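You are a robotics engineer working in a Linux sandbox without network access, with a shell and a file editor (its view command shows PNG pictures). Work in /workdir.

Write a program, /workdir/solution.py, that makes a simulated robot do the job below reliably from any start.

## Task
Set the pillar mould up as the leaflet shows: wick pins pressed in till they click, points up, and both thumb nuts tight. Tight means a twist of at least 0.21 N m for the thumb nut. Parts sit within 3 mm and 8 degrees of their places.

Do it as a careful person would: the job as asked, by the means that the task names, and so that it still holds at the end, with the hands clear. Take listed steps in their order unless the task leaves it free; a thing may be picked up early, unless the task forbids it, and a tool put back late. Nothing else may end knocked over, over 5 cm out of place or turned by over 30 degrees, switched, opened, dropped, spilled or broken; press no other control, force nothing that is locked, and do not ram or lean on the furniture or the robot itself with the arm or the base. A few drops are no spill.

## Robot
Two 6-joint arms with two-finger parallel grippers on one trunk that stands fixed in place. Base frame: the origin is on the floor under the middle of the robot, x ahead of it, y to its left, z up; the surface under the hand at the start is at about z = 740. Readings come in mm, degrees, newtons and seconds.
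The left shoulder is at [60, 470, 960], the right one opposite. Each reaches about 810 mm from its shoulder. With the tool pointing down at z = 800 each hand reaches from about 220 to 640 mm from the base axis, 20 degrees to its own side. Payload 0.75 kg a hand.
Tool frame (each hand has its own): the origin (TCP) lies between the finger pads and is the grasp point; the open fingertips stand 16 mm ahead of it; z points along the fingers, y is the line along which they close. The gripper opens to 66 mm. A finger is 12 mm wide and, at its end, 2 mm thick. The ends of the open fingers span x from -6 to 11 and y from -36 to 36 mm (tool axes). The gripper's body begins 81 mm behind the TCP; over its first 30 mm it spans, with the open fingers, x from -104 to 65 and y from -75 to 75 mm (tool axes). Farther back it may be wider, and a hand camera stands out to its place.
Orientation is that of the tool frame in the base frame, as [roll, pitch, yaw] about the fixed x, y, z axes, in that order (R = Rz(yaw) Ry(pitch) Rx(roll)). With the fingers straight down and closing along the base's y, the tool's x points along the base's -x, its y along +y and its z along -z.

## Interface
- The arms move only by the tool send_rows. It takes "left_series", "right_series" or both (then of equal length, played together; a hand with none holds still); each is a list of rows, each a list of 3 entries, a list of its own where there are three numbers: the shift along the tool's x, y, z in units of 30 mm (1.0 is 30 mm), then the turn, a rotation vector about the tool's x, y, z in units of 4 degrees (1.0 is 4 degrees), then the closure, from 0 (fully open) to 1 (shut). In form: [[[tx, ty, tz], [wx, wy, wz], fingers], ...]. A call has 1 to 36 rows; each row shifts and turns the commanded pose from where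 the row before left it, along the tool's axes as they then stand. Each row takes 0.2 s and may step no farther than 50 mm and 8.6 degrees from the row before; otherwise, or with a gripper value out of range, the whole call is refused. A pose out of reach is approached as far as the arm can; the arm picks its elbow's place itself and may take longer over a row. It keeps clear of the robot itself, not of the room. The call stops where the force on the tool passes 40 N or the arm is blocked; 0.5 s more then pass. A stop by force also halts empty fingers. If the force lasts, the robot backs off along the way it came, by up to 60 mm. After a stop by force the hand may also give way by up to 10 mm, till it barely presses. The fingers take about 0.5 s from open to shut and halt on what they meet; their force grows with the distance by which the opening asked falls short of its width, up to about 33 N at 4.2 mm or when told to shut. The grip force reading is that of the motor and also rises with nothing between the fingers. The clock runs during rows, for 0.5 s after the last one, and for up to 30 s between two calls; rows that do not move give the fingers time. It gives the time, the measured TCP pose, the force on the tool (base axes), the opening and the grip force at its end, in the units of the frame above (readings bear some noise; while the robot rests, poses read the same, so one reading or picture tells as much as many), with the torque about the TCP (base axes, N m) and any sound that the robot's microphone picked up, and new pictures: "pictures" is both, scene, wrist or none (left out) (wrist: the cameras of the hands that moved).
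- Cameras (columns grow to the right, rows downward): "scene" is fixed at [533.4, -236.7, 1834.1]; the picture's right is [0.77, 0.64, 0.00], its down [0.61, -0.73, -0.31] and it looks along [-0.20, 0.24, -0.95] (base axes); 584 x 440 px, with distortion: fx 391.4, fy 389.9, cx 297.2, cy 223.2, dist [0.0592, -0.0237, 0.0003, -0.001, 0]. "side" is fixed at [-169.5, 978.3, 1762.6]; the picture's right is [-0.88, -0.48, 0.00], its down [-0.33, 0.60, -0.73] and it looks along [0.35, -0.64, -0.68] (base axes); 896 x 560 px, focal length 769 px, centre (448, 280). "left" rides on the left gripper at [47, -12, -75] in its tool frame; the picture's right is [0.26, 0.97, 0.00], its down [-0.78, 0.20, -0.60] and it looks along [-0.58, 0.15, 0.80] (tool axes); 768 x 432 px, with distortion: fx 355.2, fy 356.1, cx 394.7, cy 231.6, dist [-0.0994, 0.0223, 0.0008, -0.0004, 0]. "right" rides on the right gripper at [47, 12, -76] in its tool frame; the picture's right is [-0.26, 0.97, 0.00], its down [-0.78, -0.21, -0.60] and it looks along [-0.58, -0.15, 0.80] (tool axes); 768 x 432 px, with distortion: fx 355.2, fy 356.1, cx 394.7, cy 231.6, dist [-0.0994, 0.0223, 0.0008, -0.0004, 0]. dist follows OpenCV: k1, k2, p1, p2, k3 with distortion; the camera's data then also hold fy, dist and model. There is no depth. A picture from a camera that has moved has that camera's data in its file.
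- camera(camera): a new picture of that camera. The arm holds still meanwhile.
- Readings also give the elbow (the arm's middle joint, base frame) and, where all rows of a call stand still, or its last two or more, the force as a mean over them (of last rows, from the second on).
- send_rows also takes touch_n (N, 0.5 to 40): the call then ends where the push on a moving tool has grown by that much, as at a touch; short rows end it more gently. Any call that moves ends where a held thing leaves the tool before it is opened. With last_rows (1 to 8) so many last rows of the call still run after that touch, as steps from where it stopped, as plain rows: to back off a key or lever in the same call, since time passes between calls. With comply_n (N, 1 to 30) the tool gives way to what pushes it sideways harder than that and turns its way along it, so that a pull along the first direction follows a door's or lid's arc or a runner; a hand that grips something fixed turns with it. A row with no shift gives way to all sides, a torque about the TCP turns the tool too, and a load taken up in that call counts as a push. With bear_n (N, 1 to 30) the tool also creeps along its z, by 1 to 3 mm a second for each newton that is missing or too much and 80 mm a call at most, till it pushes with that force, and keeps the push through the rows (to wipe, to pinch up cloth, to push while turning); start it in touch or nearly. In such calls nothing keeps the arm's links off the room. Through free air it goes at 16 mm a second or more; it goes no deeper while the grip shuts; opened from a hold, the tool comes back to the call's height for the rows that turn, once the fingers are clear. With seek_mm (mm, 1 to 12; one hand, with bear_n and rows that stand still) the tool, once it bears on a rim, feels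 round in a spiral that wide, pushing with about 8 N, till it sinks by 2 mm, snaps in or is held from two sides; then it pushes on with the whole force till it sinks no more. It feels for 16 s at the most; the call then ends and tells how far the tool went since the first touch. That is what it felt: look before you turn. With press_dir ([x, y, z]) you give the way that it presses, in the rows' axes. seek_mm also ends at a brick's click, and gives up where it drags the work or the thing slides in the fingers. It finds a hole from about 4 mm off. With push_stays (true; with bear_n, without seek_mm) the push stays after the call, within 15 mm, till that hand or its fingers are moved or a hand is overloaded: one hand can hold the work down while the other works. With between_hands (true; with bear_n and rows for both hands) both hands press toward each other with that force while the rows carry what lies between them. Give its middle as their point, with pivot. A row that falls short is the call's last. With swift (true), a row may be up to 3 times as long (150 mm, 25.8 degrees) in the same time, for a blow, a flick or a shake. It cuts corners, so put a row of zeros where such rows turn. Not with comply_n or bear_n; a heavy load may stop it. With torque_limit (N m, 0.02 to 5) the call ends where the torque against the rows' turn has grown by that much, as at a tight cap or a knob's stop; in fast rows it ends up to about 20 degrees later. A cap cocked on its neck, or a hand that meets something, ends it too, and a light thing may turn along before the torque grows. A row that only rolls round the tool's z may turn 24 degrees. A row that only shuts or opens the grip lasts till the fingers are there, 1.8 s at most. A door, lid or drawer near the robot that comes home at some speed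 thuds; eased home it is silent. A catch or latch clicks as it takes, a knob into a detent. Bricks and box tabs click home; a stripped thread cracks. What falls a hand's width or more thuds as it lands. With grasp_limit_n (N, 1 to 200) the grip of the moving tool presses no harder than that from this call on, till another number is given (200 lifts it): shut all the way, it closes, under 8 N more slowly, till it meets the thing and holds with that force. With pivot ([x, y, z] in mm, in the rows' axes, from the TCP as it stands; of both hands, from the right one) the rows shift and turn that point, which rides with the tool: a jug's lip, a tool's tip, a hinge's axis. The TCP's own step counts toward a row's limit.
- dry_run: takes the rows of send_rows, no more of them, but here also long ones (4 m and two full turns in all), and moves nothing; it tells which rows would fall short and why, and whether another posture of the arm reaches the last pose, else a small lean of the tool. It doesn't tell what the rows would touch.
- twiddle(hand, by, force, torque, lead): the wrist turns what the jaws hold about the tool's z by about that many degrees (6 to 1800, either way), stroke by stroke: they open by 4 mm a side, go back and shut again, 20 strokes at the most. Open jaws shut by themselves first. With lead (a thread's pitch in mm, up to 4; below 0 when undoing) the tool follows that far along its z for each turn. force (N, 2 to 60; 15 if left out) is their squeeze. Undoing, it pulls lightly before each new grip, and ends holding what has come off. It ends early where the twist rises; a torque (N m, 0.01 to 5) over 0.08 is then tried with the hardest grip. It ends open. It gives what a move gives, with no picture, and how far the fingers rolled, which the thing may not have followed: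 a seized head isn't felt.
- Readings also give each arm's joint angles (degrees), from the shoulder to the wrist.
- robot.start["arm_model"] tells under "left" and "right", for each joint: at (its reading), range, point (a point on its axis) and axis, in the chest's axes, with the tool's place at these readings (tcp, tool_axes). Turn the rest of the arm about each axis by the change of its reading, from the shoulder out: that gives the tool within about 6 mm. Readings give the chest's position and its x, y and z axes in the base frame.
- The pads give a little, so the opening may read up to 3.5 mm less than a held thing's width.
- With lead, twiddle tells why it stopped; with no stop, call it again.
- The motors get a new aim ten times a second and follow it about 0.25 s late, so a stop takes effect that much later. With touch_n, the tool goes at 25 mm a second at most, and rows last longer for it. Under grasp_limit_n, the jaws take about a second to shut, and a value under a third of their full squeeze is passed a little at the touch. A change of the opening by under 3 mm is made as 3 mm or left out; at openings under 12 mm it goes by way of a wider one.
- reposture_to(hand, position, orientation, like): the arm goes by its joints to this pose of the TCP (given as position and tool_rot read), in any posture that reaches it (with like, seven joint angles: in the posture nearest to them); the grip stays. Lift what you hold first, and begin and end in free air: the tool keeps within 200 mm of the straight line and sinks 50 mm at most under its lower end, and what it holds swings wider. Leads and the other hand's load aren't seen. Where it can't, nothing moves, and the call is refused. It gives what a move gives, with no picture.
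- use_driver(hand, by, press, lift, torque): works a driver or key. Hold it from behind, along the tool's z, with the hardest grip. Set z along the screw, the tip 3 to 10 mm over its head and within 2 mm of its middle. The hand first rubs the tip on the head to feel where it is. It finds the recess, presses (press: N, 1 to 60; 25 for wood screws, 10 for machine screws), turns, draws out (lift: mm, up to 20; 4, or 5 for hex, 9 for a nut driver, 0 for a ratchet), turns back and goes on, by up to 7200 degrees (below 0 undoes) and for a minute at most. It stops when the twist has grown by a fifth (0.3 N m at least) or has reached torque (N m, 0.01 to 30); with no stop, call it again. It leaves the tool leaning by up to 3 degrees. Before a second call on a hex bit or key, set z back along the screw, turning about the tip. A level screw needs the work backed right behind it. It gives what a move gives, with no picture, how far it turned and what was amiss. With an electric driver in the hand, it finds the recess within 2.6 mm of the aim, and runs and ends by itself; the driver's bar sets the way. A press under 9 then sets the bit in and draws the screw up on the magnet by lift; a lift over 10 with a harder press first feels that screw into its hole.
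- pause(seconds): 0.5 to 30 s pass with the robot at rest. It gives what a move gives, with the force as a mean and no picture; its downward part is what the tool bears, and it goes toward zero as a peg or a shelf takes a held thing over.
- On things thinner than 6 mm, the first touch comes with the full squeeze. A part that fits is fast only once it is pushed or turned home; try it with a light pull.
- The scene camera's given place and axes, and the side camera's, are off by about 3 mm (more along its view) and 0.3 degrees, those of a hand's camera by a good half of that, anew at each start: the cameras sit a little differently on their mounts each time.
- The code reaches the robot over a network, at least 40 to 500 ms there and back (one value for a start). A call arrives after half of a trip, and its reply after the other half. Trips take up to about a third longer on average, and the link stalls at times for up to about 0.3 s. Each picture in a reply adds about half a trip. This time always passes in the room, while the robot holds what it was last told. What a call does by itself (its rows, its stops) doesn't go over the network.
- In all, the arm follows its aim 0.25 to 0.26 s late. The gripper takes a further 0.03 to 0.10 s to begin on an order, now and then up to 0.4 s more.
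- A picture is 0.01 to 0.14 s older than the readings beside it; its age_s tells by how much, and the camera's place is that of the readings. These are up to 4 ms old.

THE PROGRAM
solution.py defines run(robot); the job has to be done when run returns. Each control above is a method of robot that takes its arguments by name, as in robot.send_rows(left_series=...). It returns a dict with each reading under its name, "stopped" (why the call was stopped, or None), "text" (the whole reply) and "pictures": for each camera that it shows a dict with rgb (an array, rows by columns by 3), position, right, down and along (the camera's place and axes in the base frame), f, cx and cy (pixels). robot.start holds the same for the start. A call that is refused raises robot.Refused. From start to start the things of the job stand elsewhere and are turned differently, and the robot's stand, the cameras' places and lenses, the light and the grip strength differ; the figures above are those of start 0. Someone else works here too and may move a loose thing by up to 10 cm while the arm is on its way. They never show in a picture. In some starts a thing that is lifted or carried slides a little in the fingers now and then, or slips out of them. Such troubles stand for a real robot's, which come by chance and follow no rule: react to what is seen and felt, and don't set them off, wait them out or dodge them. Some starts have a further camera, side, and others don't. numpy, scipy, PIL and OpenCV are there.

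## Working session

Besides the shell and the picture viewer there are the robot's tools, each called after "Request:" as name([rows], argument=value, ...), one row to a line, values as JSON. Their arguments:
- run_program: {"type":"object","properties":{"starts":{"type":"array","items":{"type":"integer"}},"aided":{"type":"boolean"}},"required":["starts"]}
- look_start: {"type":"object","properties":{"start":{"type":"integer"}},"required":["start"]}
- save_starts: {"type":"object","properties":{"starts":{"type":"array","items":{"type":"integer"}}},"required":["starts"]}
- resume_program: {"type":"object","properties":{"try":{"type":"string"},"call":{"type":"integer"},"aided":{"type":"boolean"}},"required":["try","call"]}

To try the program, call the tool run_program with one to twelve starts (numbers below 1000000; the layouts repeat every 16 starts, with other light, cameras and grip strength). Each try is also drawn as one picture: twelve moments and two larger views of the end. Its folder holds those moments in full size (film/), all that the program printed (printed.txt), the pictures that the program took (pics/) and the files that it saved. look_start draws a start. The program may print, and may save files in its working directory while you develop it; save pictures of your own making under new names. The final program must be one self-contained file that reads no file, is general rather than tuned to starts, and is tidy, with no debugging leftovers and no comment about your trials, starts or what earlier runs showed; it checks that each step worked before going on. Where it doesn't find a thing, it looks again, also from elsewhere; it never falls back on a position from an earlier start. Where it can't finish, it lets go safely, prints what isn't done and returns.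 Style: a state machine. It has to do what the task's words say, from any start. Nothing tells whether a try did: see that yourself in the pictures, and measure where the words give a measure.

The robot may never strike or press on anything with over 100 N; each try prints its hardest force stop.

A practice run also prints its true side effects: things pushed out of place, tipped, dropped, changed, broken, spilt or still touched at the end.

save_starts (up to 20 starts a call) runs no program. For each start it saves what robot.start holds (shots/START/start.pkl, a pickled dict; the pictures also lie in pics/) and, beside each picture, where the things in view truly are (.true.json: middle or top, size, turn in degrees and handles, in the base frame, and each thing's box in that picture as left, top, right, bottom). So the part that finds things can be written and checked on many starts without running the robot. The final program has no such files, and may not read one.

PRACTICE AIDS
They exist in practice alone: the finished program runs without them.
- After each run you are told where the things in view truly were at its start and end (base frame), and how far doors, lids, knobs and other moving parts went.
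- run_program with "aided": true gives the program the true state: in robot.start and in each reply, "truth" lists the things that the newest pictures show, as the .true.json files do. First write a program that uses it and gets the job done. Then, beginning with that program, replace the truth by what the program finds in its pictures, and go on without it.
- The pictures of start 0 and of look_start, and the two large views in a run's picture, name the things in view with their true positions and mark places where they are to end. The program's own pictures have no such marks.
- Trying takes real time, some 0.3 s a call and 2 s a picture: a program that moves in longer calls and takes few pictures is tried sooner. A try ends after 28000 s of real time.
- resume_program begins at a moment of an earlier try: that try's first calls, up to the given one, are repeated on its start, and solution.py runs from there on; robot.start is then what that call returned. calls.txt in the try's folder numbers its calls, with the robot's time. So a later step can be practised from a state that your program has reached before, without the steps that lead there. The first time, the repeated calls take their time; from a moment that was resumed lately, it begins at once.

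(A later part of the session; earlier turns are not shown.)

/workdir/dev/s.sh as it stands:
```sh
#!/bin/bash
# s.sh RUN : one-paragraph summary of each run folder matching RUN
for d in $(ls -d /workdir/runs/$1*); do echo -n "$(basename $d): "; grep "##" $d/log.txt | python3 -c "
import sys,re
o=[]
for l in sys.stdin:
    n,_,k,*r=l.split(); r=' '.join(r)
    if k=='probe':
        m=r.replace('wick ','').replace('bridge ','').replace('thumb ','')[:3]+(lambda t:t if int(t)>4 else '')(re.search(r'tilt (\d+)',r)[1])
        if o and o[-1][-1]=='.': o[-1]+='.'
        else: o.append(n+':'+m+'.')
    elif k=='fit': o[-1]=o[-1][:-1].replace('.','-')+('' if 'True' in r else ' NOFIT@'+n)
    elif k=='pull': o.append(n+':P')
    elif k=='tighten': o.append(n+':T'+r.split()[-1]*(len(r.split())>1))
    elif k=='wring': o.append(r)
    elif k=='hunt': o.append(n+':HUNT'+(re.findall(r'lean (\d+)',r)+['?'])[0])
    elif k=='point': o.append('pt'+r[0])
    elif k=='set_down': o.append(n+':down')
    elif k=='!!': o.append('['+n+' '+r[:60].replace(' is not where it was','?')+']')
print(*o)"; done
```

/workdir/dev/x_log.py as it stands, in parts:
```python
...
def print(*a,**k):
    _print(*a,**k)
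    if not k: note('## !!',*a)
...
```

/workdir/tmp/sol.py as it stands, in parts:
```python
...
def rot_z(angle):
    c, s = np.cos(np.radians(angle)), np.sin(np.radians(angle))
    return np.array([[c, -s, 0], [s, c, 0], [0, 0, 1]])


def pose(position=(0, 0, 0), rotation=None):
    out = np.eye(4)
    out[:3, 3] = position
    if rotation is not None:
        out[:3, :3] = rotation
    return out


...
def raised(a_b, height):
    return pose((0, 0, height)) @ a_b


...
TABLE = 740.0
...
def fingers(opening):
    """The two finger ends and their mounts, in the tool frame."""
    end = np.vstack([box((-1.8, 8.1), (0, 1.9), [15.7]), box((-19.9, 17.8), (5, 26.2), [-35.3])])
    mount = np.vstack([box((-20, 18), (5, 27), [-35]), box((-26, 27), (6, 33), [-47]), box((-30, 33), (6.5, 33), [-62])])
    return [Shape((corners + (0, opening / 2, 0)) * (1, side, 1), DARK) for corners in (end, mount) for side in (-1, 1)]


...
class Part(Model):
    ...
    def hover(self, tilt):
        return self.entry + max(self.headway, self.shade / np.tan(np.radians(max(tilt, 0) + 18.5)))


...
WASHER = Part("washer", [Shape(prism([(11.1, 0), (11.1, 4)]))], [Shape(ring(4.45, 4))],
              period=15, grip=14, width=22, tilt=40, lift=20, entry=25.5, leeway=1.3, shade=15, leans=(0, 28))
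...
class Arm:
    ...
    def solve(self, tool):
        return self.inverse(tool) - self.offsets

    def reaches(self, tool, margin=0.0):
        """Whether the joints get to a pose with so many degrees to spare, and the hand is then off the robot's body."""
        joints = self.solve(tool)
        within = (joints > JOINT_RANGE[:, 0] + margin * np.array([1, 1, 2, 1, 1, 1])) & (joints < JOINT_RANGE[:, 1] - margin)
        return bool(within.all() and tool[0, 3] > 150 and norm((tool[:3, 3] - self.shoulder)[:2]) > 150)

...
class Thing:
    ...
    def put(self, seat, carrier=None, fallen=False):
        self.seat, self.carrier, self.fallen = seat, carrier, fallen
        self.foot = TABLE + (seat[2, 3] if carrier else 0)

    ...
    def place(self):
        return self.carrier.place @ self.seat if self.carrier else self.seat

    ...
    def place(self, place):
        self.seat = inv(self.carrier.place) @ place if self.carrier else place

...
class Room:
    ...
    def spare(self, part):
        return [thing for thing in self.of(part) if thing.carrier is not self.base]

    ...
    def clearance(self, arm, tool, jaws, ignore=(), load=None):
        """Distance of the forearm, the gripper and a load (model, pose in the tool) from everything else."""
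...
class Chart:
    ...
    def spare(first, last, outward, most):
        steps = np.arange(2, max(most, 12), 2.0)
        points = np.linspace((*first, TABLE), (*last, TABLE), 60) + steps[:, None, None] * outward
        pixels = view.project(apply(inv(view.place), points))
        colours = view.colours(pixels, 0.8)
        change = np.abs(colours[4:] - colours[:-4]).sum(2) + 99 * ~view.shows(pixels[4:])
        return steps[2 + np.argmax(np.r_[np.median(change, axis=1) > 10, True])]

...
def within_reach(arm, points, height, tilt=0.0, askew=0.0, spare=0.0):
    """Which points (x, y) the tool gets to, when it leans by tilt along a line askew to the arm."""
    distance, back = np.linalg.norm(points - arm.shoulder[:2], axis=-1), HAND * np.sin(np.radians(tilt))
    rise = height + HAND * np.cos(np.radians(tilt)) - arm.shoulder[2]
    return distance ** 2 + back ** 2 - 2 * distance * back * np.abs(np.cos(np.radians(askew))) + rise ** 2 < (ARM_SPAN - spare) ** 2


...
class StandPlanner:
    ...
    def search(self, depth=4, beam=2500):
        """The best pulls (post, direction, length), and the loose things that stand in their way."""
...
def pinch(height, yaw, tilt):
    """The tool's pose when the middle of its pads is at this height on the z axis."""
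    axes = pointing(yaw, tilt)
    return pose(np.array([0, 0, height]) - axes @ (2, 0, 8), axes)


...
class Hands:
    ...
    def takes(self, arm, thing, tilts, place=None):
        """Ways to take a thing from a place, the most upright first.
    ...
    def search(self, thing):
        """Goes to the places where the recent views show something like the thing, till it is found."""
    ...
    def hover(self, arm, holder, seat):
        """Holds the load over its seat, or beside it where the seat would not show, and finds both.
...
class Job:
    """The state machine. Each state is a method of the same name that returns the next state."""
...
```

Request:
run_program(starts=[70,72,73,74,78,65,68,69,76,77,67,71])

```text
start 70: the program ran to its end; ended at 1562 s after 757 calls; force stops 0; side effects: none; picture: runs/034_start70/film.png
truly, at the start (base frame, mm): mould base middle [527.0, -127.0, 809.0], turned -83.0 degrees; square mould tube middle [397.0, 65.0, 782.0], turned -94.0 degrees; round mould tube middle [521.0, 96.0, 782.0], turned -42.0 degrees; hexagonal mould tube middle [392.0, -58.0, 782.0], turned 67.0 degrees; bridge bar middle [587.0, -468.0, 771.0], turned -113.0 degrees; washer middle [540.0, -361.0, 764.0], turned -113.0 degrees; washer middle [519.0, -410.0, 764.0], turned -113.0 degrees; wick pin middle [585.0, 292.0, 803.0], turned -99.0 degrees; wick pin middle [577.0, 243.0, 803.0], turned -99.0 degrees; wick pin middle [569.0, 193.0, 803.0], turned -99.0 degrees; thumb nut middle [498.0, -460.0, 770.0], turned -113.0 degrees; thumb nut middle [477.0, -510.0, 770.0], turned -113.0 degrees; pin block middle [579.0, 243.0, 757.0], turned -99.0 degrees; parts board middle [546.0, -451.0, 753.0], turned -113.0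 degrees
truly, at the end (base frame, mm): mould base middle [426.0, -260.0, 809.0], turned -103.0 degrees; square mould tube middle [443.0, -189.0, 800.0], turned -103.0 degrees; round mould tube middle [426.0, -260.0, 800.0], turned -77.0 degrees; hexagonal mould tube middle [409.0, -329.0, 800.0], turned 76.0 degrees; bridge bar middle [425.0, -259.0, 848.0], turned -103.0 degrees; washer middle [454.0, -141.0, 855.0], turned -74.0 degrees; washer middle [397.0, -378.0, 855.0], turned -118.0 degrees; wick pin middle [409.0, -330.0, 813.0], turned -173.0 degrees; wick pin middle [426.0, -260.0, 813.0], turned -82.0 degrees; wick pin middle [443.0, -190.0, 813.0], turned 55.0 degrees; thumb nut middle [454.0, -141.0, 865.0], turned -144.0 degrees; thumb nut middle [398.0, -378.0, 865.0], turned -111.0 degrees; parts board middle [546.0, -451.0, 753.0], turned -113.0 degrees
The mould is set up.

start 72: the program ran to its end; ended at 1248 s after 682 calls; force stops 0; side effects: none; picture: runs/034_start72/film.png
truly, at the start (base frame, mm): mould base middle [532.0, 41.0, 809.0], turned -55.0 degrees; square mould tube middle [361.0, 484.0, 782.0], turned 159.0 degrees; round mould tube middle [408.0, 392.0, 782.0], turned -71.0 degrees; hexagonal mould tube middle [417.0, 274.0, 782.0], turned 11.0 degrees; bridge bar middle [504.0, -257.0, 771.0], turned -98.0 degrees; washer middle [431.0, -166.0, 764.0], turned -98.0 degrees; washer middle [423.0, -219.0, 764.0], turned -98.0 degrees; wick pin middle [571.0, 342.0, 803.0], turned -95.0 degrees; wick pin middle [566.0, 292.0, 803.0], turned -95.0 degrees; wick pin middle [561.0, 242.0, 803.0], turned -95.0 degrees; thumb nut middle [416.0, -273.0, 770.0], turned -98.0 degrees; thumb nut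 middle [409.0, -326.0, 770.0], turned -98.0 degrees; pin block middle [567.0, 293.0, 757.0], turned -96.0 degrees; parts board middle [459.0, -251.0, 753.0], turned -98.0 degrees
truly, at the end (base frame, mm): mould base middle [348.0, -88.0, 809.0], turned -95.0 degrees; square mould tube middle [355.0, -16.0, 800.0], turned 85.0 degrees; round mould tube middle [348.0, -88.0, 800.0], turned -136.0 degrees; hexagonal mould tube middle [341.0, -160.0, 800.0], turned -35.0 degrees; bridge bar middle [348.0, -88.0, 848.0], turned -95.0 degrees; washer middle [337.0, -210.0, 855.0], turned -156.0 degrees; washer middle [360.0, 33.0, 855.0], turned -125.0 degrees; wick pin middle [341.0, -160.0, 813.0], turned -170.0 degrees; wick pin middle [348.0, -88.0, 813.0], turned -110.0 degrees; wick pin middle [354.0, -17.0, 814.0], turned 67.0 degrees; thumb nut middle [336.0, -210.0, 865.0], turned -137.0 degrees; thumb nut middle [359.0, 33.0, 865.0], turned -85.0 degrees; parts board middle [461.0, -251.0, 753.0], turned -97.0 degrees
The mould is set up.

start 73: the program ran to its end; ended at 1231 s after 673 calls; force stops 0; side effects: none; picture: runs/034_start73/film.png
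truly, at the start (base frame, mm): mould base middle [300.0, 229.0, 809.0], turned -92.0 degrees; square mould tube middle [505.0, 158.0, 782.0], turned 72.0 degrees; round mould tube middle [540.0, 518.0, 782.0], turned -49.0 degrees; hexagonal mould tube middle [322.0, 13.0, 782.0], turned -37.0 degrees; bridge bar middle [415.0, -283.0, 771.0], turned -113.0 degrees; washer middle [368.0, -176.0, 764.0], turned -113.0 degrees; washer middle [347.0, -225.0, 764.0], turned -113.0 degrees; wick pin middle [397.0, 274.0, 803.0], turned -82.0 degrees; wick pin middle [404.0, 224.0, 803.0], turned -82.0 degrees; wick pin middle [411.0, 175.0, 803.0], turned -82.0 degrees; thumb nut middle [326.0, -275.0, 770.0], turned -113.0 degrees; thumb nut middle [306.0, -325.0, 770.0], turned -113.0 degrees; pin block middle [406.0, 225.0, 757.0], turned -82.0 degrees; parts board middle [374.0, -266.0, 753.0], turned -113.0 degrees; leaflet middle [733.0, 79.0, 873.0], turned -85.0 degrees
truly, at the end (base frame, mm): mould base middle [325.0, 34.0, 809.0], turned -83.0 degrees; square mould tube middle [315.0, 106.0, 800.0], turned 7.0 degrees; round mould tube middle [324.0, 34.0, 800.0], turned -102.0 degrees; hexagonal mould tube middle [334.0, -37.0, 800.0], turned -23.0 degrees; bridge bar middle [325.0, 34.0, 848.0], turned -83.0 degrees; washer middle [339.0, -87.0, 855.0], turned -68.0 degrees; washer middle [309.0, 155.0, 855.0], turned -114.0 degrees; wick pin middle [334.0, -38.0, 813.0], turned -124.0 degrees; wick pin middle [325.0, 34.0, 813.0], turned -57.0 degrees; wick pin middle [315.0, 105.0, 814.0], turned 41.0 degrees; thumb nut middle [340.0, -87.0, 865.0], turned -117.0 degrees; thumb nut middle [309.0, 155.0, 865.0], turned 174.0 degrees; parts board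 middle [373.0, -266.0, 753.0], turned -112.0 degrees; pin block middle [405.0, 225.0, 757.0], turned -82.0 degrees
The mould is set up.

start 74: the program ran to its end; ended at 1431 s after 744 calls; force stops 0; side effects: none; picture: runs/034_start74/film.png
truly, at the start (base frame, mm): mould base middle [510.0, 24.0, 809.0], turned -111.0 degrees; square mould tube middle [621.0, 367.0, 782.0], turned 70.0 degrees; round mould tube middle [342.0, 195.0, 782.0], turned -104.0 degrees; hexagonal mould tube middle [371.0, -118.0, 782.0], turned 14.0 degrees; bridge bar middle [520.0, -312.0, 771.0], turned -87.0 degrees; washer middle [431.0, -235.0, 764.0], turned -87.0 degrees; washer middle [433.0, -289.0, 764.0], turned -87.0 degrees; wick pin middle [491.0, 371.0, 803.0], turned -124.0 degrees; wick pin middle [463.0, 329.0, 803.0], turned -124.0 degrees; wick pin middle [435.0, 288.0, 803.0], turned -124.0 degrees; thumb nut middle [436.0, -343.0, 770.0], turned -87.0 degrees; thumb nut middle [438.0, -397.0, 770.0], turned -87.0 degrees; parts board middle [475.0, -314.0, 753.0], turned -87.0 degrees; pin block middle [465.0, 329.0, 757.0], turned -124.0 degrees
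truly, at the end (base frame, mm): mould base middle [394.0, -29.0, 809.0], turned -110.0 degrees; square mould tube middle [419.0, 39.0, 800.0], turned 160.0 degrees; round mould tube middle [394.0, -29.0, 800.0], turned -138.0 degrees; hexagonal mould tube middle [368.0, -96.0, 800.0], turned 10.0 degrees; bridge bar middle [395.0, -29.0, 848.0], turned -110.0 degrees; washer middle [352.0, -143.0, 855.0], turned -72.0 degrees; washer middle [437.0, 85.0, 855.0], turned -96.0 degrees; wick pin middle [369.0, -97.0, 813.0], turned 145.0 degrees; wick pin middle [394.0, -29.0, 813.0], turned -113.0 degrees; wick pin middle [419.0, 38.0, 813.0], turned -83.0 degrees; thumb nut middle [351.0, -144.0, 865.0], turned -117.0 degrees; thumb nut middle [437.0, 85.0, 865.0], turned -9.0 degrees; pin block middle [462.0, 329.0, 757.0], turned -123.0 degrees; parts board middle [474.0, -314.0, 753.0], turned -88.0 degrees
The mould is set up.

start 78: the program ran to its end; ended at 1599 s after 962 calls; force stops 0; side effects: none; picture: runs/034_start78/film.png
truly, at the start (base frame, mm): mould base middle [314.0, -169.0, 809.0], turned 97.0 degrees; square mould tube middle [434.0, 11.0, 782.0], turned -178.0 degrees; round mould tube middle [563.0, 76.0, 782.0], turned -54.0 degrees; hexagonal mould tube middle [289.0, 329.0, 782.0], turned -97.0 degrees; bridge bar middle [552.0, -330.0, 771.0], turned -99.0 degrees; washer middle [481.0, -237.0, 764.0], turned -99.0 degrees; washer middle [473.0, -290.0, 764.0], turned -99.0 degrees; wick pin middle [537.0, 304.0, 803.0], turned -86.0 degrees; wick pin middle [540.0, 254.0, 803.0], turned -86.0 degrees; wick pin middle [543.0, 204.0, 803.0], turned -86.0 degrees; thumb nut middle [464.0, -343.0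, 770.0], turned -99.0 degrees; thumb nut middle [456.0, -397.0, 770.0], turned -99.0 degrees; parts board middle [508.0, -323.0, 753.0], turned -99.0 degrees; pin block middle [542.0, 255.0, 757.0], turned -86.0 degrees
truly, at the end (base frame, mm): mould base middle [306.0, -129.0, 809.0], turned 90.0 degrees; square mould tube middle [306.0, -200.0, 800.0], turned -180.0 degrees; round mould tube middle [306.0, -129.0, 800.0], turned -94.0 degrees; hexagonal mould tube middle [306.0, -56.0, 800.0], turned -150.0 degrees; bridge bar middle [306.0, -128.0, 848.0], turned -90.0 degrees; washer middle [306.0, -250.0, 855.0], turned -75.0 degrees; washer middle [305.0, -7.0, 855.0], turned -76.0 degrees; wick pin middle [306.0, -57.0, 814.0], turned 45.0 degrees; wick pin middle [306.0, -129.0, 813.0], turned -92.0 degrees; wick pin middle [306.0, -201.0, 813.0], turned -107.0 degrees; thumb nut middle [306.0, -251.0, 865.0], turned -142.0 degrees; thumb nut middle [306.0, -7.0, 865.0], turned -49.0 degrees; parts board middle [508.0, -323.0, 753.0], turned -99.0 degrees
tighten: the fingers missed the thumb nut
The mould is set up.

start 65: the program ran to its end; ended at 1484 s after 791 calls; force stops 0; side effects: none; picture: runs/034_start65/film.png
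truly, at the start (base frame, mm): mould base middle [536.0, 4.0, 809.0], turned 60.0 degrees; square mould tube middle [433.0, 254.0, 782.0], turned -42.0 degrees; round mould tube middle [527.0, 290.0, 782.0], turned 134.0 degrees; hexagonal mould tube middle [370.0, -103.0, 782.0], turned 150.0 degrees; bridge bar middle [579.0, -401.0, 771.0], turned -115.0 degrees; washer middle [536.0, -292.0, 764.0], turned -115.0 degrees; washer middle [514.0, -341.0, 764.0], turned -115.0 degrees; wick pin middle [640.0, 343.0, 803.0], turned -100.0 degrees; wick pin middle [631.0, 294.0, 803.0], turned -100.0 degrees; wick pin middle [622.0, 245.0, 803.0], turned -100.0 degrees; thumb nut middle [491.0, -390.0, 770.0], turned -115.0 degrees; thumb nut middle [468.0, -439.0, 770.0], turned -115.0 degrees; pin block middle [633.0, 295.0, 757.0], turned -100.0 degrees; parts board middle [539.0, -382.0, 753.0], turned -115.0 degrees
truly, at the end (base frame, mm): mould base middle [400.0, -186.0, 809.0], turned 86.0 degrees; square mould tube middle [395.0, -257.0, 800.0], turned -94.0 degrees; round mould tube middle [400.0, -185.0, 800.0], turned 77.0 degrees; hexagonal mould tube middle [405.0, -113.0, 800.0], turned 146.0 degrees; bridge bar middle [399.0, -185.0, 848.0], turned -94.0 degrees; washer middle [391.0, -307.0, 855.0], turned -124.0 degrees; washer middle [409.0, -63.0, 855.0], turned -79.0 degrees; wick pin middle [395.0, -257.0, 813.0], turned -176.0 degrees; wick pin middle [405.0, -114.0, 813.0], turned -49.0 degrees; wick pin middle [400.0, -186.0, 813.0], turned -180.0 degrees; thumb nut middle [391.0, -307.0, 865.0], turned -149.0 degrees; thumb nut middle [408.0, -64.0, 865.0], turned -99.0 degrees; parts board middle [538.0, -382.0, 753.0], turned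 -115.0 degrees
The mould is set up.

start 68: the program ran to its end; ended at 987 s after 568 calls; force stops 0; side effects: none; picture: runs/034_start68/film.png
truly, at the start (base frame, mm): mould base middle [534.0, 126.0, 809.0], turned 141.0 degrees; square mould tube middle [798.0, 329.0, 782.0], turned 111.0 degrees; round mould tube middle [465.0, 388.0, 782.0], turned -55.0 degrees; hexagonal mould tube middle [567.0, 301.0, 782.0], turned -104.0 degrees; bridge bar middle [544.0, -231.0, 771.0], turned -110.0 degrees; washer middle [493.0, -126.0, 764.0], turned -110.0 degrees; washer middle [474.0, -177.0, 764.0], turned -110.0 degrees; wick pin middle [615.0, 511.0, 803.0], turned -99.0 degrees; wick pin middle [606.0, 461.0, 803.0], turned -99.0 degrees; wick pin middle [598.0, 412.0, 803.0], turned -99.0 degrees; thumb nut middle [455.0, -227.0, 770.0], turned -110.0 degrees; thumb nut middle [436.0, -278.0, 770.0], turned -110.0 degrees; parts board middle [502.0, -216.0, 753.0], turned -110.0 degrees; pin block middle [608.0, 462.0, 757.0], turned -99.0 degrees
truly, at the end (base frame, mm): mould base middle [407.0, 55.0, 809.0], turned 85.0 degrees; square mould tube middle [400.0, -17.0, 800.0], turned -95.0 degrees; round mould tube middle [407.0, 55.0, 800.0], turned -118.0 degrees; hexagonal mould tube middle [413.0, 127.0, 800.0], turned -155.0 degrees; bridge bar middle [407.0, 55.0, 848.0], turned -95.0 degrees; washer middle [395.0, -66.0, 855.0], turned -96.0 degrees; washer middle [474.0, -177.0, 764.0], turned -110.0 degrees; wick pin middle [413.0, 126.0, 814.0], turned -18.0 degrees; wick pin middle [407.0, 55.0, 813.0], turned 134.0 degrees; wick pin middle [400.0, -17.0, 813.0], turned -124.0 degrees; thumb nut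 middle [455.0, -227.0, 770.0], turned -110.0 degrees; thumb nut middle [436.0, -278.0, 770.0], turned -110.0 degrees
choose: no way to go on was found
choose: no way to go on was found
choose: no way to go on was found
choose: no way to go on was found
choose: no way to go on was found
choose: no way to go on was found
choose: no way to go on was found
choose: no way to go on was found
choose: no way to go on was found
choose: no way to go on was found
Not done: washer, thumb nut, thumb nut, tightening, tightening

start 69: the program ran to its end; ended at 1557 s after 783 calls; force stops 0; side effects: none; picture: runs/034_start69/film.png
truly, at the start (base frame, mm): mould base middle [504.0, -36.0, 809.0], turned -178.0 degrees; square mould tube middle [687.0, 214.0, 782.0], turned 17.0 degrees; round mould tube middle [382.0, 150.0, 782.0], turned -36.0 degrees; hexagonal mould tube middle [458.0, 430.0, 782.0], turned 111.0 degrees; bridge bar middle [528.0, -245.0, 771.0], turned -71.0 degrees; washer middle [421.0, -197.0, 764.0], turned -71.0 degrees; washer middle [439.0, -248.0, 764.0], turned -71.0 degrees; wick pin middle [536.0, 317.0, 803.0], turned -85.0 degrees; wick pin middle [540.0, 268.0, 803.0], turned -85.0 degrees; wick pin middle [545.0, 218.0, 803.0], turned -85.0 degrees; thumb nut middle [457.0, -299.0, 770.0], turned -71.0 degrees; thumb nut middle [475.0, -350.0, 770.0], turned -71.0 degrees; parts board middle [486.0, -260.0, 753.0], turned -71.0 degrees; pin block middle [542.0, 268.0, 757.0], turned -85.0 degrees
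truly, at the end (base frame, mm): mould base middle [401.0, 12.0, 809.0], turned 97.0 degrees; square mould tube middle [409.0, -59.0, 800.0], turned 7.0 degrees; round mould tube middle [401.0, 12.0, 800.0], turned -53.0 degrees; hexagonal mould tube middle [392.0, 84.0, 800.0], turned 37.0 degrees; bridge bar middle [401.0, 11.0, 848.0], turned -83.0 degrees; washer middle [386.0, 133.0, 855.0], turned -53.0 degrees; washer middle [416.0, -110.0, 855.0], turned 7.0 degrees; wick pin middle [392.0, 83.0, 813.0], turned 24.0 degrees; thumb nut middle [416.0, -109.0, 865.0], turned -150.0 degrees; thumb nut middle [386.0, 133.0, 865.0], turned 0.0 degrees
The mould is set up.

start 76: the program ran to its end; ended at 1444 s after 852 calls; force stops 0; side effects: none; picture: runs/034_start76/film.png
truly, at the start (base frame, mm): mould base middle [538.0, -115.0, 809.0], turned 166.0 degrees; square mould tube middle [582.0, 411.0, 782.0], turned 101.0 degrees; round mould tube middle [428.0, 70.0, 782.0], turned 8.0 degrees; hexagonal mould tube middle [375.0, 229.0, 782.0], turned 5.0 degrees; bridge bar middle [591.0, -402.0, 771.0], turned -82.0 degrees; washer middle [496.0, -334.0, 764.0], turned -82.0 degrees; washer middle [503.0, -387.0, 764.0], turned -82.0 degrees; wick pin middle [479.0, 295.0, 803.0], turned -53.0 degrees; wick pin middle [509.0, 255.0, 803.0], turned -53.0 degrees; wick pin middle [539.0, 215.0, 803.0], turned -53.0 degrees; thumb nut middle [511.0, -441.0, 770.0], turned -82.0 degrees; thumb nut middle [518.0, -494.0, 770.0], turned -82.0 degrees; pin block middle [510.0, 257.0, 757.0], turned -53.0 degrees; parts board middle [547.0, -409.0, 753.0], turned -82.0 degrees
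truly, at the end (base frame, mm): mould base middle [428.0, -59.0, 809.0], turned 100.0 degrees; square mould tube middle [441.0, -129.0, 800.0], turned 10.0 degrees; round mould tube middle [428.0, -58.0, 800.0], turned 0.0 degrees; hexagonal mould tube middle [416.0, 13.0, 800.0], turned -20.0 degrees; bridge bar middle [428.0, -58.0, 848.0], turned 100.0 degrees; washer middle [449.0, -179.0, 855.0], turned -65.0 degrees; washer middle [408.0, 62.0, 855.0], turned -5.0 degrees; wick pin middle [416.0, 12.0, 813.0], turned 41.0 degrees; wick pin middle [428.0, -59.0, 813.0], turned -75.0 degrees; wick pin middle [441.0, -129.0, 813.0], turned -99.0 degrees; thumb nut middle [449.0, -179.0, 865.0], turned -28.0 degrees; thumb nut middle [407.0, 62.0, 865.0], turned -57.0 degrees
pick: the round tube is not where it was
The mould is set up.

start 77: the program ran to its end; ended at 1196 s after 695 calls; force stops 0; side effects: none; picture: runs/034_start77/film.png
truly, at the start (base frame, mm): mould base middle [512.0, 83.0, 809.0], turned 104.0 degrees; square mould tube middle [665.0, 533.0, 782.0], turned -32.0 degrees; round mould tube middle [412.0, 504.0, 782.0], turned 151.0 degrees; hexagonal mould tube middle [371.0, 250.0, 782.0], turned 71.0 degrees; bridge bar middle [563.0, -268.0, 771.0], turned -78.0 degrees; washer middle [463.0, -206.0, 764.0], turned -78.0 degrees; washer middle [474.0, -259.0, 764.0], turned -78.0 degrees; wick pin middle [483.0, 396.0, 803.0], turned -100.0 degrees; wick pin middle [475.0, 346.0, 803.0], turned -100.0 degrees; wick pin middle [466.0, 297.0, 803.0], turned -100.0 degrees; thumb nut middle [486.0, -312.0, 770.0], turned -78.0 degrees; thumb nut middle [497.0, -365.0, 770.0], turned -78.0 degrees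; pin block middle [477.0, 347.0, 757.0], turned -100.0 degrees; parts board middle [519.0, -277.0, 753.0], turned -78.0 degrees; leaflet middle [754.0, 107.0, 873.0], turned -101.0 degrees
truly, at the end (base frame, mm): mould base middle [355.0, -163.0, 809.0], turned 90.0 degrees; square mould tube middle [355.0, -235.0, 800.0], turned -90.0 degrees; round mould tube middle [355.0, -163.0, 800.0], turned 92.0 degrees; hexagonal mould tube middle [355.0, -91.0, 800.0], turned 30.0 degrees; bridge bar middle [355.0, -163.0, 848.0], turned -90.0 degrees; washer middle [354.0, -285.0, 855.0], turned -45.0 degrees; washer middle [355.0, -41.0, 855.0], turned -105.0 degrees; wick pin middle [355.0, -91.0, 813.0], turned 6.0 degrees; wick pin middle [355.0, -163.0, 813.0], turned -91.0 degrees; wick pin middle [355.0, -235.0, 814.0], turned -120.0 degrees; thumb nut middle [355.0, -285.0, 865.0], turned -144.0 degrees; thumb nut middle [355.0, -41.0, 865.0], turned -66.0 degrees; pin block middle [475.0, 346.0, 757.0], turned -99.0 degrees
The mould is set up.

start 67: the program ran to its end; ended at 1267 s after 707 calls; force stops 0; side effects: none; picture: runs/034_start67/film.png
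truly, at the start (base frame, mm): mould base middle [503.0, 67.0, 809.0], turned 24.0 degrees; square mould tube middle [401.0, 316.0, 782.0], turned -86.0 degrees; round mould tube middle [394.0, 244.0, 782.0], turned 160.0 degrees; hexagonal mould tube middle [621.0, 403.0, 782.0], turned 159.0 degrees; bridge bar middle [469.0, -293.0, 771.0], turned -109.0 degrees; washer middle [414.0, -190.0, 764.0], turned -109.0 degrees; washer middle [397.0, -241.0, 764.0], turned -109.0 degrees; wick pin middle [508.0, 403.0, 803.0], turned -78.0 degrees; wick pin middle [519.0, 354.0, 803.0], turned -78.0 degrees; wick pin middle [529.0, 306.0, 803.0], turned -78.0 degrees; thumb nut middle [379.0, -292.0, 770.0], turned -109.0 degrees; thumb nut middle [362.0, -343.0, 770.0], turned -109.0 degrees; parts board middle [426.0, -279.0, 753.0], turned -109.0 degrees; pin block middle [520.0, 356.0, 757.0], turned -78.0 degrees
truly, at the end (base frame, mm): mould base middle [374.0, 6.0, 809.0], turned 91.0 degrees; square mould tube middle [376.0, -65.0, 800.0], turned -89.0 degrees; round mould tube middle [374.0, 6.0, 800.0], turned -169.0 degrees; hexagonal mould tube middle [373.0, 78.0, 800.0], turned 91.0 degrees; bridge bar middle [374.0, 6.0, 848.0], turned -89.0 degrees; washer middle [372.0, 128.0, 855.0], turned -104.0 degrees; washer middle [377.0, -115.0, 855.0], turned -104.0 degrees; wick pin middle [373.0, 78.0, 813.0], turned 21.0 degrees; wick pin middle [374.0, 6.0, 813.0], turned -88.0 degrees; wick pin middle [376.0, -66.0, 813.0], turned -106.0 degrees; thumb nut middle [377.0, -116.0, 865.0], turned -123.0 degrees; thumb nut middle [372.0, 128.0, 865.0], turned -166.0 degrees; parts board middle [426.0, -279.0, 753.0], turned -109.0 degrees; pin block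 middle [518.0, 356.0, 757.0], turned -79.0 degrees
The mould is set up.

start 71: the program ran to its end; ended at 1467 s after 780 calls; force stops 0; side effects: none; picture: runs/034_start71/film.png
truly, at the start (base frame, mm): mould base middle [363.0, -176.0, 809.0], turned -12.0 degrees; square mould tube middle [275.0, -4.0, 782.0], turned 62.0 degrees; round mould tube middle [249.0, 365.0, 782.0], turned -74.0 degrees; hexagonal mould tube middle [467.0, -5.0, 782.0], turned -89.0 degrees; bridge bar middle [395.0, -424.0, 771.0], turned -75.0 degrees; washer middle [293.0, -367.0, 764.0], turned -75.0 degrees; washer middle [306.0, -420.0, 764.0], turned -75.0 degrees; wick pin middle [392.0, 224.0, 803.0], turned -109.0 degrees; wick pin middle [375.0, 177.0, 803.0], turned -109.0 degrees; wick pin middle [359.0, 130.0, 803.0], turned -109.0 degrees; thumb nut middle [320.0, -472.0, 770.0], turned -75.0 degrees; thumb nut middle [334.0, -524.0, 770.0], turned -75.0 degrees; pin block middle [377.0, 177.0, 757.0], turned -109.0 degrees; parts board middle [352.0, -436.0, 753.0], turned -75.0 degrees; leaflet middle [702.0, -117.0, 873.0], turned -105.0 degrees
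truly, at the end (base frame, mm): mould base middle [328.0, -117.0, 809.0], turned -76.0 degrees; square mould tube middle [310.0, -46.0, 800.0], turned 14.0 degrees; round mould tube middle [328.0, -116.0, 800.0], turned -114.0 degrees; hexagonal mould tube middle [346.0, -186.0, 800.0], turned -76.0 degrees; bridge bar middle [328.0, -116.0, 848.0], turned 104.0 degrees; washer middle [298.0, 1.0, 855.0], turned -28.0 degrees; washer middle [359.0, -234.0, 855.0], turned -16.0 degrees; wick pin middle [346.0, -186.0, 813.0], turned -131.0 degrees; wick pin middle [328.0, -117.0, 813.0], turned -85.0 degrees; wick pin middle [310.0, -47.0, 813.0], turned -89.0 degrees; thumb nut middle [298.0, 2.0, 865.0], turned -9.0 degrees; thumb nut middle [358.0, -235.0, 865.0], turned -52.0 degrees; parts board middle [352.0, -436.0, 753.0], turned -75.0 degrees; pin block middle [376.0, 177.0, 757.0], turned -109.0 degrees
The mould is set up.
```

```bash
cd /workdir && cp -r src tmp/src_034 && bash dev/s.sh 034; cat src/55_plan.py
```

```text
034_start65: 94:down 120:P 141:P 172:pin5 204:pin10 236:pin9 269:squ 296:rou 333:down 357:P 385:P 411:hex 433:P 464:bar 505:was 532:was- 565:nut 601:nut 0.12 0.43 0.46 711:T 0.36 0.30 789:T [789 The mould is set up.]
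034_start67: 79:P 99:P 118:pin- 163:pin 194:pin 228:squ 256:rou 281:hex 311:P 331:P 366:bar 391:was 421:was30-- 474:nut 516:nut30 0.41 0.40 603:T 0.09 0.36 0.40 705:T [705 The mould is set up.]
034_start68: 84:P 105:P 138:pin 170:pin 201:pin 235:rou 267:hex 302:down 327:squ 355:P 372:P 405:bar20- 450:was-- [491 choose: no way to go on was found] [499 choose: no way to go on was found] [507 choose: no way to go on was found] [515 choose: no way to go on was found] [523 choose: no way to go on was found] [531 choose: no way to go on was found] [539 choose: no way to go on was found] [547 choose: no way to go on was found] [555 choose: no way to go on was found] [563 choose: no way to go on was found] [566 Not done: washer, thumb nut, thumb nut, tightening, tighteni]
034_start69: 91:down 117:P 137:P 162:P 181:P 213:pin 251:pin 282:pin 315:rou 344:hex 385:down 408:squ 438:P 473:bar9-- 529:was 563:was33 588:nut 617:nut35 0.41 0.43 699:T 0.41 0.43 781:T [781 The mould is set up.]
034_start70: 87:down 111:down 134:P 155:P 180:pin 212:pin 242:pin 271:squ 302:rou 333:P 353:P 375:hex 398:P 417:P 443:bar 468:was- 510:was- 546:nut-- 595:nut 0.43 0.37 681:T 0.41 0.44 755:T [755 The mould is set up.]
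034_start71: 90:down 114:P 134:P 158:P 175:P 205:pin 236:pin 265:pin10- 312:squ 338:rou 370:hex15 398:P 436:bar 465:was- 500:was- 556:nut 591:nut 0.39 0.41 690:T 0.40 0.42 778:T [778 The mould is set up.]
034_start72: 82:down 105:P 134:pin 166:pin 199:pin 228:squ 255:rou 291:hex 318:P 340:P 364:bar 391:was 424:was9 457:nut 482:nut10 0.40 0.44 578:T 0.41 0.34 680:T [680 The mould is set up.]
034_start73: 92:pin 127:pin 163:pin 193:squ 223:rou 255:hex 285:P 318:bar 350:was 392:was34- 439:nut 484:nut36- 0.40 0.48 582:T 0.35 0.43 671:T [671 The mould is set up.]
034_start74: 81:P 107:P 136:pin 172:pin 203:pin 235:squ 264:rou 298:down 321:P 342:hex 368:bar--- 451:was 486:was29 525:nut 554:nut29 0.43 0.40 641:T 0.09 0.41 0.45 741:T [741 The mould is set up.]
034_start76: [70 pick: the round tube?] 119:down 148:down 172:P 190:P 214:P 241:P 264:P 283:P 306:pin 345:pin 376:pin 408:squ 442:rou 472:hex 501:P 528:bar- 572:was 610:was19 640:nut 671:nut20 0.41 0.47 774:T 0.43 0.37 850:T [850 The mould is set up.]
034_start77: 81:P 98:P 127:down 148:P 172:pin 201:pin 232:pin 261:rou 293:hex 321:squ11 349:P 372:P 400:bar 423:was 448:was- 488:nut 520:nut 0.43 0.39 609:T 0.41 0.41 693:T [693 The mould is set up.]
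034_start78: 78:P 98:P 132:pin 164:pi NOFIT@231 250:pin--- 331:down 354:pin 387:hex 422:squ6 460:down 486:rou 516:P 536:bar- 578:was 606:was 638:nut 667:nut-- 0.39 0.44 806:T 0.08 [899 tighten: the fingers missed the thumb nut] 0.39 0.40 960:T [960 The mould is set up.]


# ---------------------------------------------------------------- where the base has to stand

TRAIL = 250.0
FOOTPRINT = np.vstack([box(np.linspace(-145, 145, 11), (-45, 45), [0]), box((-145, 145), (-15, 15), [0])])[:, :2]


class Site:
    """A place on the base that takes a part or, with no part given, where a nut is to be tightened."""

    def __init__(self, part, x, z):
        self.part, self.seat, self.done = part, pose((x, 0, z)), False


def leaflet_steps():
    return [[Site(PIN, x, PLATE_TOP) for x in SEAT_X.values()],
            [Site(TUBES[kind], x, PLATE_TOP) for kind, x in SEAT_X.items()],
            [Site(BAR, 0, SHOULDER)],
            [Site(WASHER, x, SHOULDER + BAR.height) for x in POST_X],
            [Site(NUT, x, NUT_START) for x in POST_X],
            [Site(None, x, NUT_START) for x in POST_X]]


def spots(stands, points):
    """Where points (x, y) of the base lie, for each of its stands (x, y, yaw)."""
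    turned = np.exp(1j * np.radians(stands[:, 2:])) * (np.asarray(points) @ (1, 1j))
    return stands[:, None, :2] + np.stack([turned.real, turned.imag], -1)


def stand_of(base):
    return np.array([[*base.position[:2], yaw_of(base.place)]])


def stand_pose(stand):
    return pose((stand[0], stand[1], TABLE), rot_z(stand[2]))


def within_reach(arm, points, height, tilt=0.0, askew=0.0, spare=0.0):
    """Which points (x, y) the tool gets to, when it leans by tilt along a line askew to the arm."""
    distance, back = np.linalg.norm(points - arm.shoulder[:2], axis=-1), HAND * np.sin(np.radians(tilt))
    rise = height + HAND * np.cos(np.radians(tilt)) - arm.shoulder[2]
    return distance ** 2 + back ** 2 - 2 * distance * back * np.abs(np.cos(np.radians(askew))) + rise ** 2 < (ARM_SPAN - spare) ** 2


class FloorMap:
    """Distance from the given things and from the bounds of the room's things, for points of the table."""

    def __init__(self, room, things):
        self.space = np.minimum(MAP_POINTS[..., :2] - room.bounds[0], room.bounds[1] - MAP_POINTS[..., :2]).min(2) + 10
        for thing in things:
            corners = apply(thing.resting, thing.model.solids[0].corners) * (1, 1, 0)
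            self.space = np.minimum(self.space, Shape(np.vstack([corners, corners + 2 * TABLE * Z_AXIS])).distance(MAP_POINTS))

    def __call__(self, points):
        index = np.clip(((points - MAP_CORNER) / MAP_CELL + 0.5).astype(int), 0, np.array(MAP_SIZE) - 1)
        return self.space[index[..., 0], index[..., 1]]


def beside_base(stands, points):
    """Distance from the base's plate, of a point for each stand or of many points for one stand."""
    local = ((points[..., :2] - stands[:, :2]) @ (1, 1j)) * np.exp(-1j * np.radians(stands[:, 2]))
    return np.hypot(np.maximum(np.abs(local.real) - 145, 0), np.maximum(np.abs(local.imag) - 45, 0))


def pulled(stands, post, direction, length):
    """Stands after a straight pull at a post, in a direction from its outward axis. The base trails behind."""
    outward = stands[:, 2] + 90 - 90 * np.sign(post)
    rest = 2 * np.degrees(np.arctan(np.tan(np.radians(direction) / 2) * np.exp(-length / TRAIL)))
    first, along, last = (np.exp(1j * np.radians(outward + angle)) for angle in (0, direction, direction - rest))
    shift = np.abs(post) * (first - last) + length * along
    return stands + np.c_[shift.real, shift.imag, np.broadcast_to(direction - rest, len(stands))]


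class StandPlanner:
    """Searches for pulls at the posts that bring the open sites into reach of the arms that serve them."""

    def __init__(self, room, arms, steps):
        self.room, self.arms, self.steps = room, arms, steps
        self.start = stand_of(room.base)
        self.floor = FloorMap(room, room.of(BLOCK, BOARD, LEAFLET))
        self.loose = [thing for thing in room.things if isinstance(thing.model, Part) and not thing.carrier]

    def ease(self, stands, site, spare=0.0):
        """How well a site can be served at each stand: 0 if not at all, 1 with an upright tool."""
        part = site.part or NUT
        points = spots(stands, [site.seat[:2, 3]])[:, 0]
        height = TABLE + site.seat[2, 3] + part.grip
        sources = np.array([thing.position[:2] for thing in self.room.spare(part)]).reshape(-1, 2)
        ease = np.zeros(len(stands))
        for arm in self.arms:
            handy = not site.part or np.all((sources[:, 1] * arm.mirror < 0) | within_reach(arm, sources, TABLE + 120))
            away = points - arm.shoulder[:2]
            askew = np.degrees(np.arctan2(away[:, 1], away[:, 0])) - stands[:, 2] if part is BAR else 0
            for tilt in np.arange(0, part.tilt + 1 if site.part else 1, 5):
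                worth = (1 - tilt / 100) * (1 if handy else 0 if part is PIN else 0.4)
                ease = np.maximum(ease, worth * within_reach(arm, points, height + part.hover(tilt), tilt, askew, spare))
        return ease

    def worth(self, stands, spare):
        total, open_way = np.zeros(len(stands)), np.ones(len(stands), bool)
        for step in self.steps:
            eases = np.array([self.ease(stands, site, spare) for site in step])
            total += open_way * eases.sum(0)
            open_way &= eases.all(0)
        return total - self.way_back(stands) / 400

    def way_back(self, stands):
        """How far the base will have to be pulled later, for the arm at the parts board to reach both posts."""
        arm = min(self.arms, key=lambda arm: norm(arm.shoulder - self.room.board.position))
        far = np.linalg.norm(spots(stands, [(x, 0) for x in POST_X]) - arm.shoulder[:2], axis=2).max(1)
        return np.maximum(far - ARM_SPAN, 0) * (self.steps[-1][0].part is not None)

    def headroom(self, stands, post):
        """Distance of a post from the leaflet, at the height of the gripper's body."""
        points = np.c_[spots(stands, [(post, 0)])[:, 0], np.full(len(stands), TABLE + 170)]
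        return LEAFLET.solids[0].distance(apply(inv(self.room.leaflet.place), points))

    def graspable(self, stands, post):
        points = spots(stands, [(post, 0)])[:, 0]
        return np.array([within_reach(arm, points, TABLE + POST_TOP + 35, 35) for arm in self.arms]).T & (self.headroom(stands, post) > 70)[:, None]

    def grazed(self, stands):
        """A bit for each loose thing that is in the base's way."""
        bits = np.zeros(len(stands), int)
        for number, thing in enumerate(self.loose):
            radius = np.linalg.norm((apply(thing.place, thing.model.cloud) - thing.middle)[:, :2], axis=1).max()
            bits |= (beside_base(stands, thing.middle) < min(radius + 18, beside_base(self.start, thing.middle)[0] - 3)) << number
        return bits

    def spread(self, stands, grazed):
        """Every stand after one more pull, as rows of x, y, yaw, grazed things, parent, post, direction, length."""
        margin, found = min(15, self.floor(spots(self.start, FOOTPRINT)).min() - 4), [np.zeros((0, 8))]
        for post in POST_X:
            parents, directions = (grid.ravel() for grid in np.meshgrid(np.arange(len(stands)), np.arange(-120, 121, 15)))
            hands, bits = self.graspable(stands, post)[parents], grazed[parents]
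            for length in range(15, 250, 15):
                alive = hands.any(1)
                parents, directions, hands, bits = parents[alive], directions[alive], hands[alive], bits[alive]
                after = pulled(stands[parents], post, directions, length)
                hands &= self.graspable(after, post) & (self.floor(spots(after, FOOTPRINT)).min(1) > margin)[:, None]
                bits |= self.grazed(after)
                found.append(np.c_[after, bits, parents, np.full(len(bits), post), directions, np.full(len(bits), length)][hands.any(1)])
        return np.vstack(found)

    def search(self, depth=4, beam=2500):
        """The best pulls (post, direction, length), and the loose things that stand in their way."""
        stands, grazed, costs, plans = self.start, np.zeros(1, int), np.zeros(1), [[]]
        best, limit = (self.worth(stands, 0)[0], [], 0), sum(len(step) for step in self.steps)
        tolls = np.array([0.4 * bin(bits).count("1") for bits in range(1 << len(self.loose))])
        for _ in range(depth):
            rows = self.spread(stands, grazed) if limit - costs.min() - 0.3 > best[0] else []
            if not len(rows):
                break
            cost = costs[rows[:, 4].astype(int)] + 0.3 + rows[:, 7] / 2000 + 0.1 * (rows[:, 6] / 120) ** 4
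            cost += 0.1 * np.clip(1 - self.floor(spots(rows[:, :3], FOOTPRINT)).min(1) / 35, 0, 1)
            burden = cost + tolls[rows[:, 3].astype(int)]
            score = (self.worth(rows[:, :3], 4) + self.worth(rows[:, :3], 14)) / 2 - burden
            order = np.argsort(-score)
            cells = np.c_[rows[order, :2] // 15, rows[order, 2] % 360 // 8] @ (1, 200, 40000)
            keep = order[np.sort(np.unique(cells, return_index=True)[1])]
            keep = np.r_[keep[:beam // 2], keep[beam // 2::2 * len(keep) // beam + 1]]
            plans = [plans[int(row[4])] + [tuple(row[5:])] for row in rows[keep]]
            stands, grazed, costs = rows[keep, :3], rows[keep, 3].astype(int), cost[keep]
            if score[keep[0]] > best[0]:
                best = (score[keep[0]], plans[0], grazed[0])
        return best[1], [thing for number, thing in enumerate(self.loose) if best[2] >> number & 1]

    def track(self, pulls):
        """The stands that the base passes through."""
        stands = self.start
        for post, direction, length in pulls:
            stands = np.vstack([stands] + [pulled(stands[-1:], post, direction, part) for part in np.linspace(0, length, 12)[1:]])
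        return stands
```

```bash
cd /workdir && grep "##" runs/034_start68/log.txt | grep -v "probe\|click\|sink" | cut -c1-220 | tail -32
```

```text
272 ## choose PICK left square tube tilt 60 (array([580., 300., 740.]), 0, 76)
302 ## set_down
302 ## choose PICK left square tube tilt 0 -72.0
332 ## fit True
332 ## choose PULL [-122.    0.   60.]
355 ## pull True [411.96  97.16 739.73] 87.7 []
355 ## choose PULL [-122.  -15.   45.]
372 ## pull True [402.93  54.74 740.11] 84.1 []
372 ## choose PICK right bridge bar tilt 20 0.0
418 ## fit True
418 ## choose PICK right washer tilt 0 -122.0
491 ## fit True
491 ## !! choose: no way to go on was found
499 ## search [[339.0, -515.0], [987.0, 553.0]] [('leafl', 860, 14, -98), ('base', 403, 55, 84), ('parts', 499, -216, -111), ('pin b', 606, 462, 80)]
499 ## !! choose: no way to go on was found
507 ## search [[339.0, -515.0], [987.0, 553.0]] [('leafl', 860, 14, -98), ('base', 403, 55, 84), ('parts', 499, -216, -111), ('pin b', 606, 462, 80)]
507 ## !! choose: no way to go on was found
515 ## search [[339.0, -515.0], [987.0, 553.0]] [('leafl', 860, 14, -98), ('base', 403, 55, 84), ('parts', 499, -217, -111), ('pin b', 606, 462, 80)]
515 ## !! choose: no way to go on was found
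523 ## search [[339.0, -515.0], [987.0, 553.0]] [('leafl', 860, 14, -98), ('base', 403, 55, 84), ('parts', 499, -217, -111), ('pin b', 606, 462, 80)]
523 ## !! choose: no way to go on was found
531 ## search [[339.0, -515.0], [987.0, 553.0]] [('leafl', 860, 14, -98), ('base', 403, 55, 84), ('parts', 499, -217, -111), ('pin b', 606, 462, 80)]
531 ## !! choose: no way to go on was found
539 ## search [[339.0, -515.0], [987.0, 553.0]] [('leafl', 860, 14, -98), ('base', 403, 55, 84), ('parts', 499, -217, -111), ('pin b', 606, 462, 80)]
539 ## !! choose: no way to go on was found
547 ## search [[339.0, -515.0], [987.0, 553.0]] [('leafl', 860, 14, -98), ('base', 403, 55, 84), ('parts', 499, -216, -111), ('pin b', 606, 462, 80)]
547 ## !! choose: no way to go on was found
555 ## search [[339.0, -515.0], [987.0, 553.0]] [('leafl', 860, 14, -98), ('base', 403, 55, 84), ('parts', 499, -217, -111), ('pin b', 606, 462, 80)]
555 ## !! choose: no way to go on was found
563 ## search [[339.0, -515.0], [987.0, 553.0]] [('leafl', 860, 14, -98), ('base', 403, 55, 84), ('parts', 499, -216, -111), ('pin b', 606, 462, 80)]
563 ## !! choose: no way to go on was found
566 ## !! Not done: washer, thumb nut, thumb nut, tightening, tightening
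```

```bash
cd /workdir && grep "## calibrate" runs/034_start68/log.txt; cat dev/x_setup.py | head -30; cd dev; cat > t68.py <<'E'
from mock import *
J=Job(R); room=J.room
def at(x,y,a): return pose((x,y,TABLE),rot_z(a))
room.leaflet.put(at(860,14,-98)); room.base.put(at(403,55,84)); room.board.put(at(499,-216,-111)); room.block.put(at(606,462,80))
room.bounds=np.array([[339.0, -515.0], [987.0, 553.0]])
for st in J.steps[:4]:
    for s in st:
        if s.part is WASHER and s.seat[0,3]>0: continue
        th=next(t for t in room.inventory if t.model is s.part and t.carrier is not room.base); th.put(s.seat,room.base); s.done=True
import re
for a,l in zip(J.hands.arms,[l for l in open('../runs/034_start68/log.txt') if '## calibrate' in l]): a.offsets=np.array(re.search(r'\[(.*)\]',l)[1].split(),float)
arm=J.hands.right; th=room.spare(WASHER)[0]; site=J.steps[3][1]; goal=room.base.place@site.seat
print(th.position,goal[:3,3])
for tilt in range(25,60,5):
    ms=list(J.hands.takes(arm,th,[tilt])); print(tilt,len(ms),within_reach(arm,goal[:2,3],goal[2,3]+14+WASHER.hover(tilt),tilt))
    g=pinch(6,0,tilt)
    for yaw in range(0,360,15):
        tool=goal@pose(rotation=rot_z(yaw))@g; lift=WASHER.hover(tilt)
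        if arm.reaches(tool,2): print('   ',yaw,arm.solve(tool).round(),arm.reaches(raised(tool,lift),1.5),[round(room.clearance(arm,raised(tool,u),fingers(32),[th]),1) for u in (11,lift/2,lift)])
E
python3 t68.py
```

```text
20 ## calibrate left True [-1.03 -0.14 -0.1   2.49  0.24 -3.01]
37 ## calibrate right True [-1.08  0.16 -0.4   2.15  2.62 -0.77]
M={'mould base':BASE,'parts board':BOARD,'pin block':BLOCK,'leaflet':LEAFLET}
M.update({k+' mould tube':v for k,v in TUBES.items()})
def fill(room,lay):
    for n,x,y,z,a in lay:
        if n in M: next(t for t in room.inventory if t.model is M[n]).put(pose((x,y,z),rot_z(a)))
    c=np.vstack([apply(t.place,t.model.solids[0].corners)[:,:2] for t in room.things]); room.bounds=np.array([c.min(0),c.max(0)])
def setup(robot):
    H=Hands(Spy(robot)); seen=[t for t in robot.start['truth']]
    lay=max(LAYOUTS.values(),key=lambda L:sum((t['name'],t['centre'][0],t['centre'][1]) in [l[:3] for l in L] for t in seen))
    fill(H.room,lay)
    for A in H.arms: H.park(A)
    return H,H.room.of
[ 471.33 -176.46  762.  ] [415.75 176.33 853.5 ]
25 1 False
30 1 False
35 1 False
40 1 False
45 1 False
50 1 False
    330 [ 64.  59.  44. -17.  26.  20.] True [np.float64(1.6), np.float64(9.8), np.float64(13.0)]
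    345 [ 60.  60.  43.  14.  26. -20.] True [np.float64(6.2), np.float64(11.5), np.float64(12.9)]
55 1 True
    0 [ 56.  62.  41.  43.  32. -57.] False [np.float64(0.7), np.float64(9.6), np.float64(14.0)]
    315 [ 69.  62.  42. -47.  31.  58.] True [np.float64(5.8), np.float64(8.6), np.float64(13.8)]
    330 [ 64.  57.  51. -26.  17.  29.] True [np.float64(-4.2), np.float64(3.2), np.float64(13.5)]
    345 [ 60.  57.  51.  23.  17. -29.] True [np.float64(0.5), np.float64(9.3), np.float64(13.8)]
```

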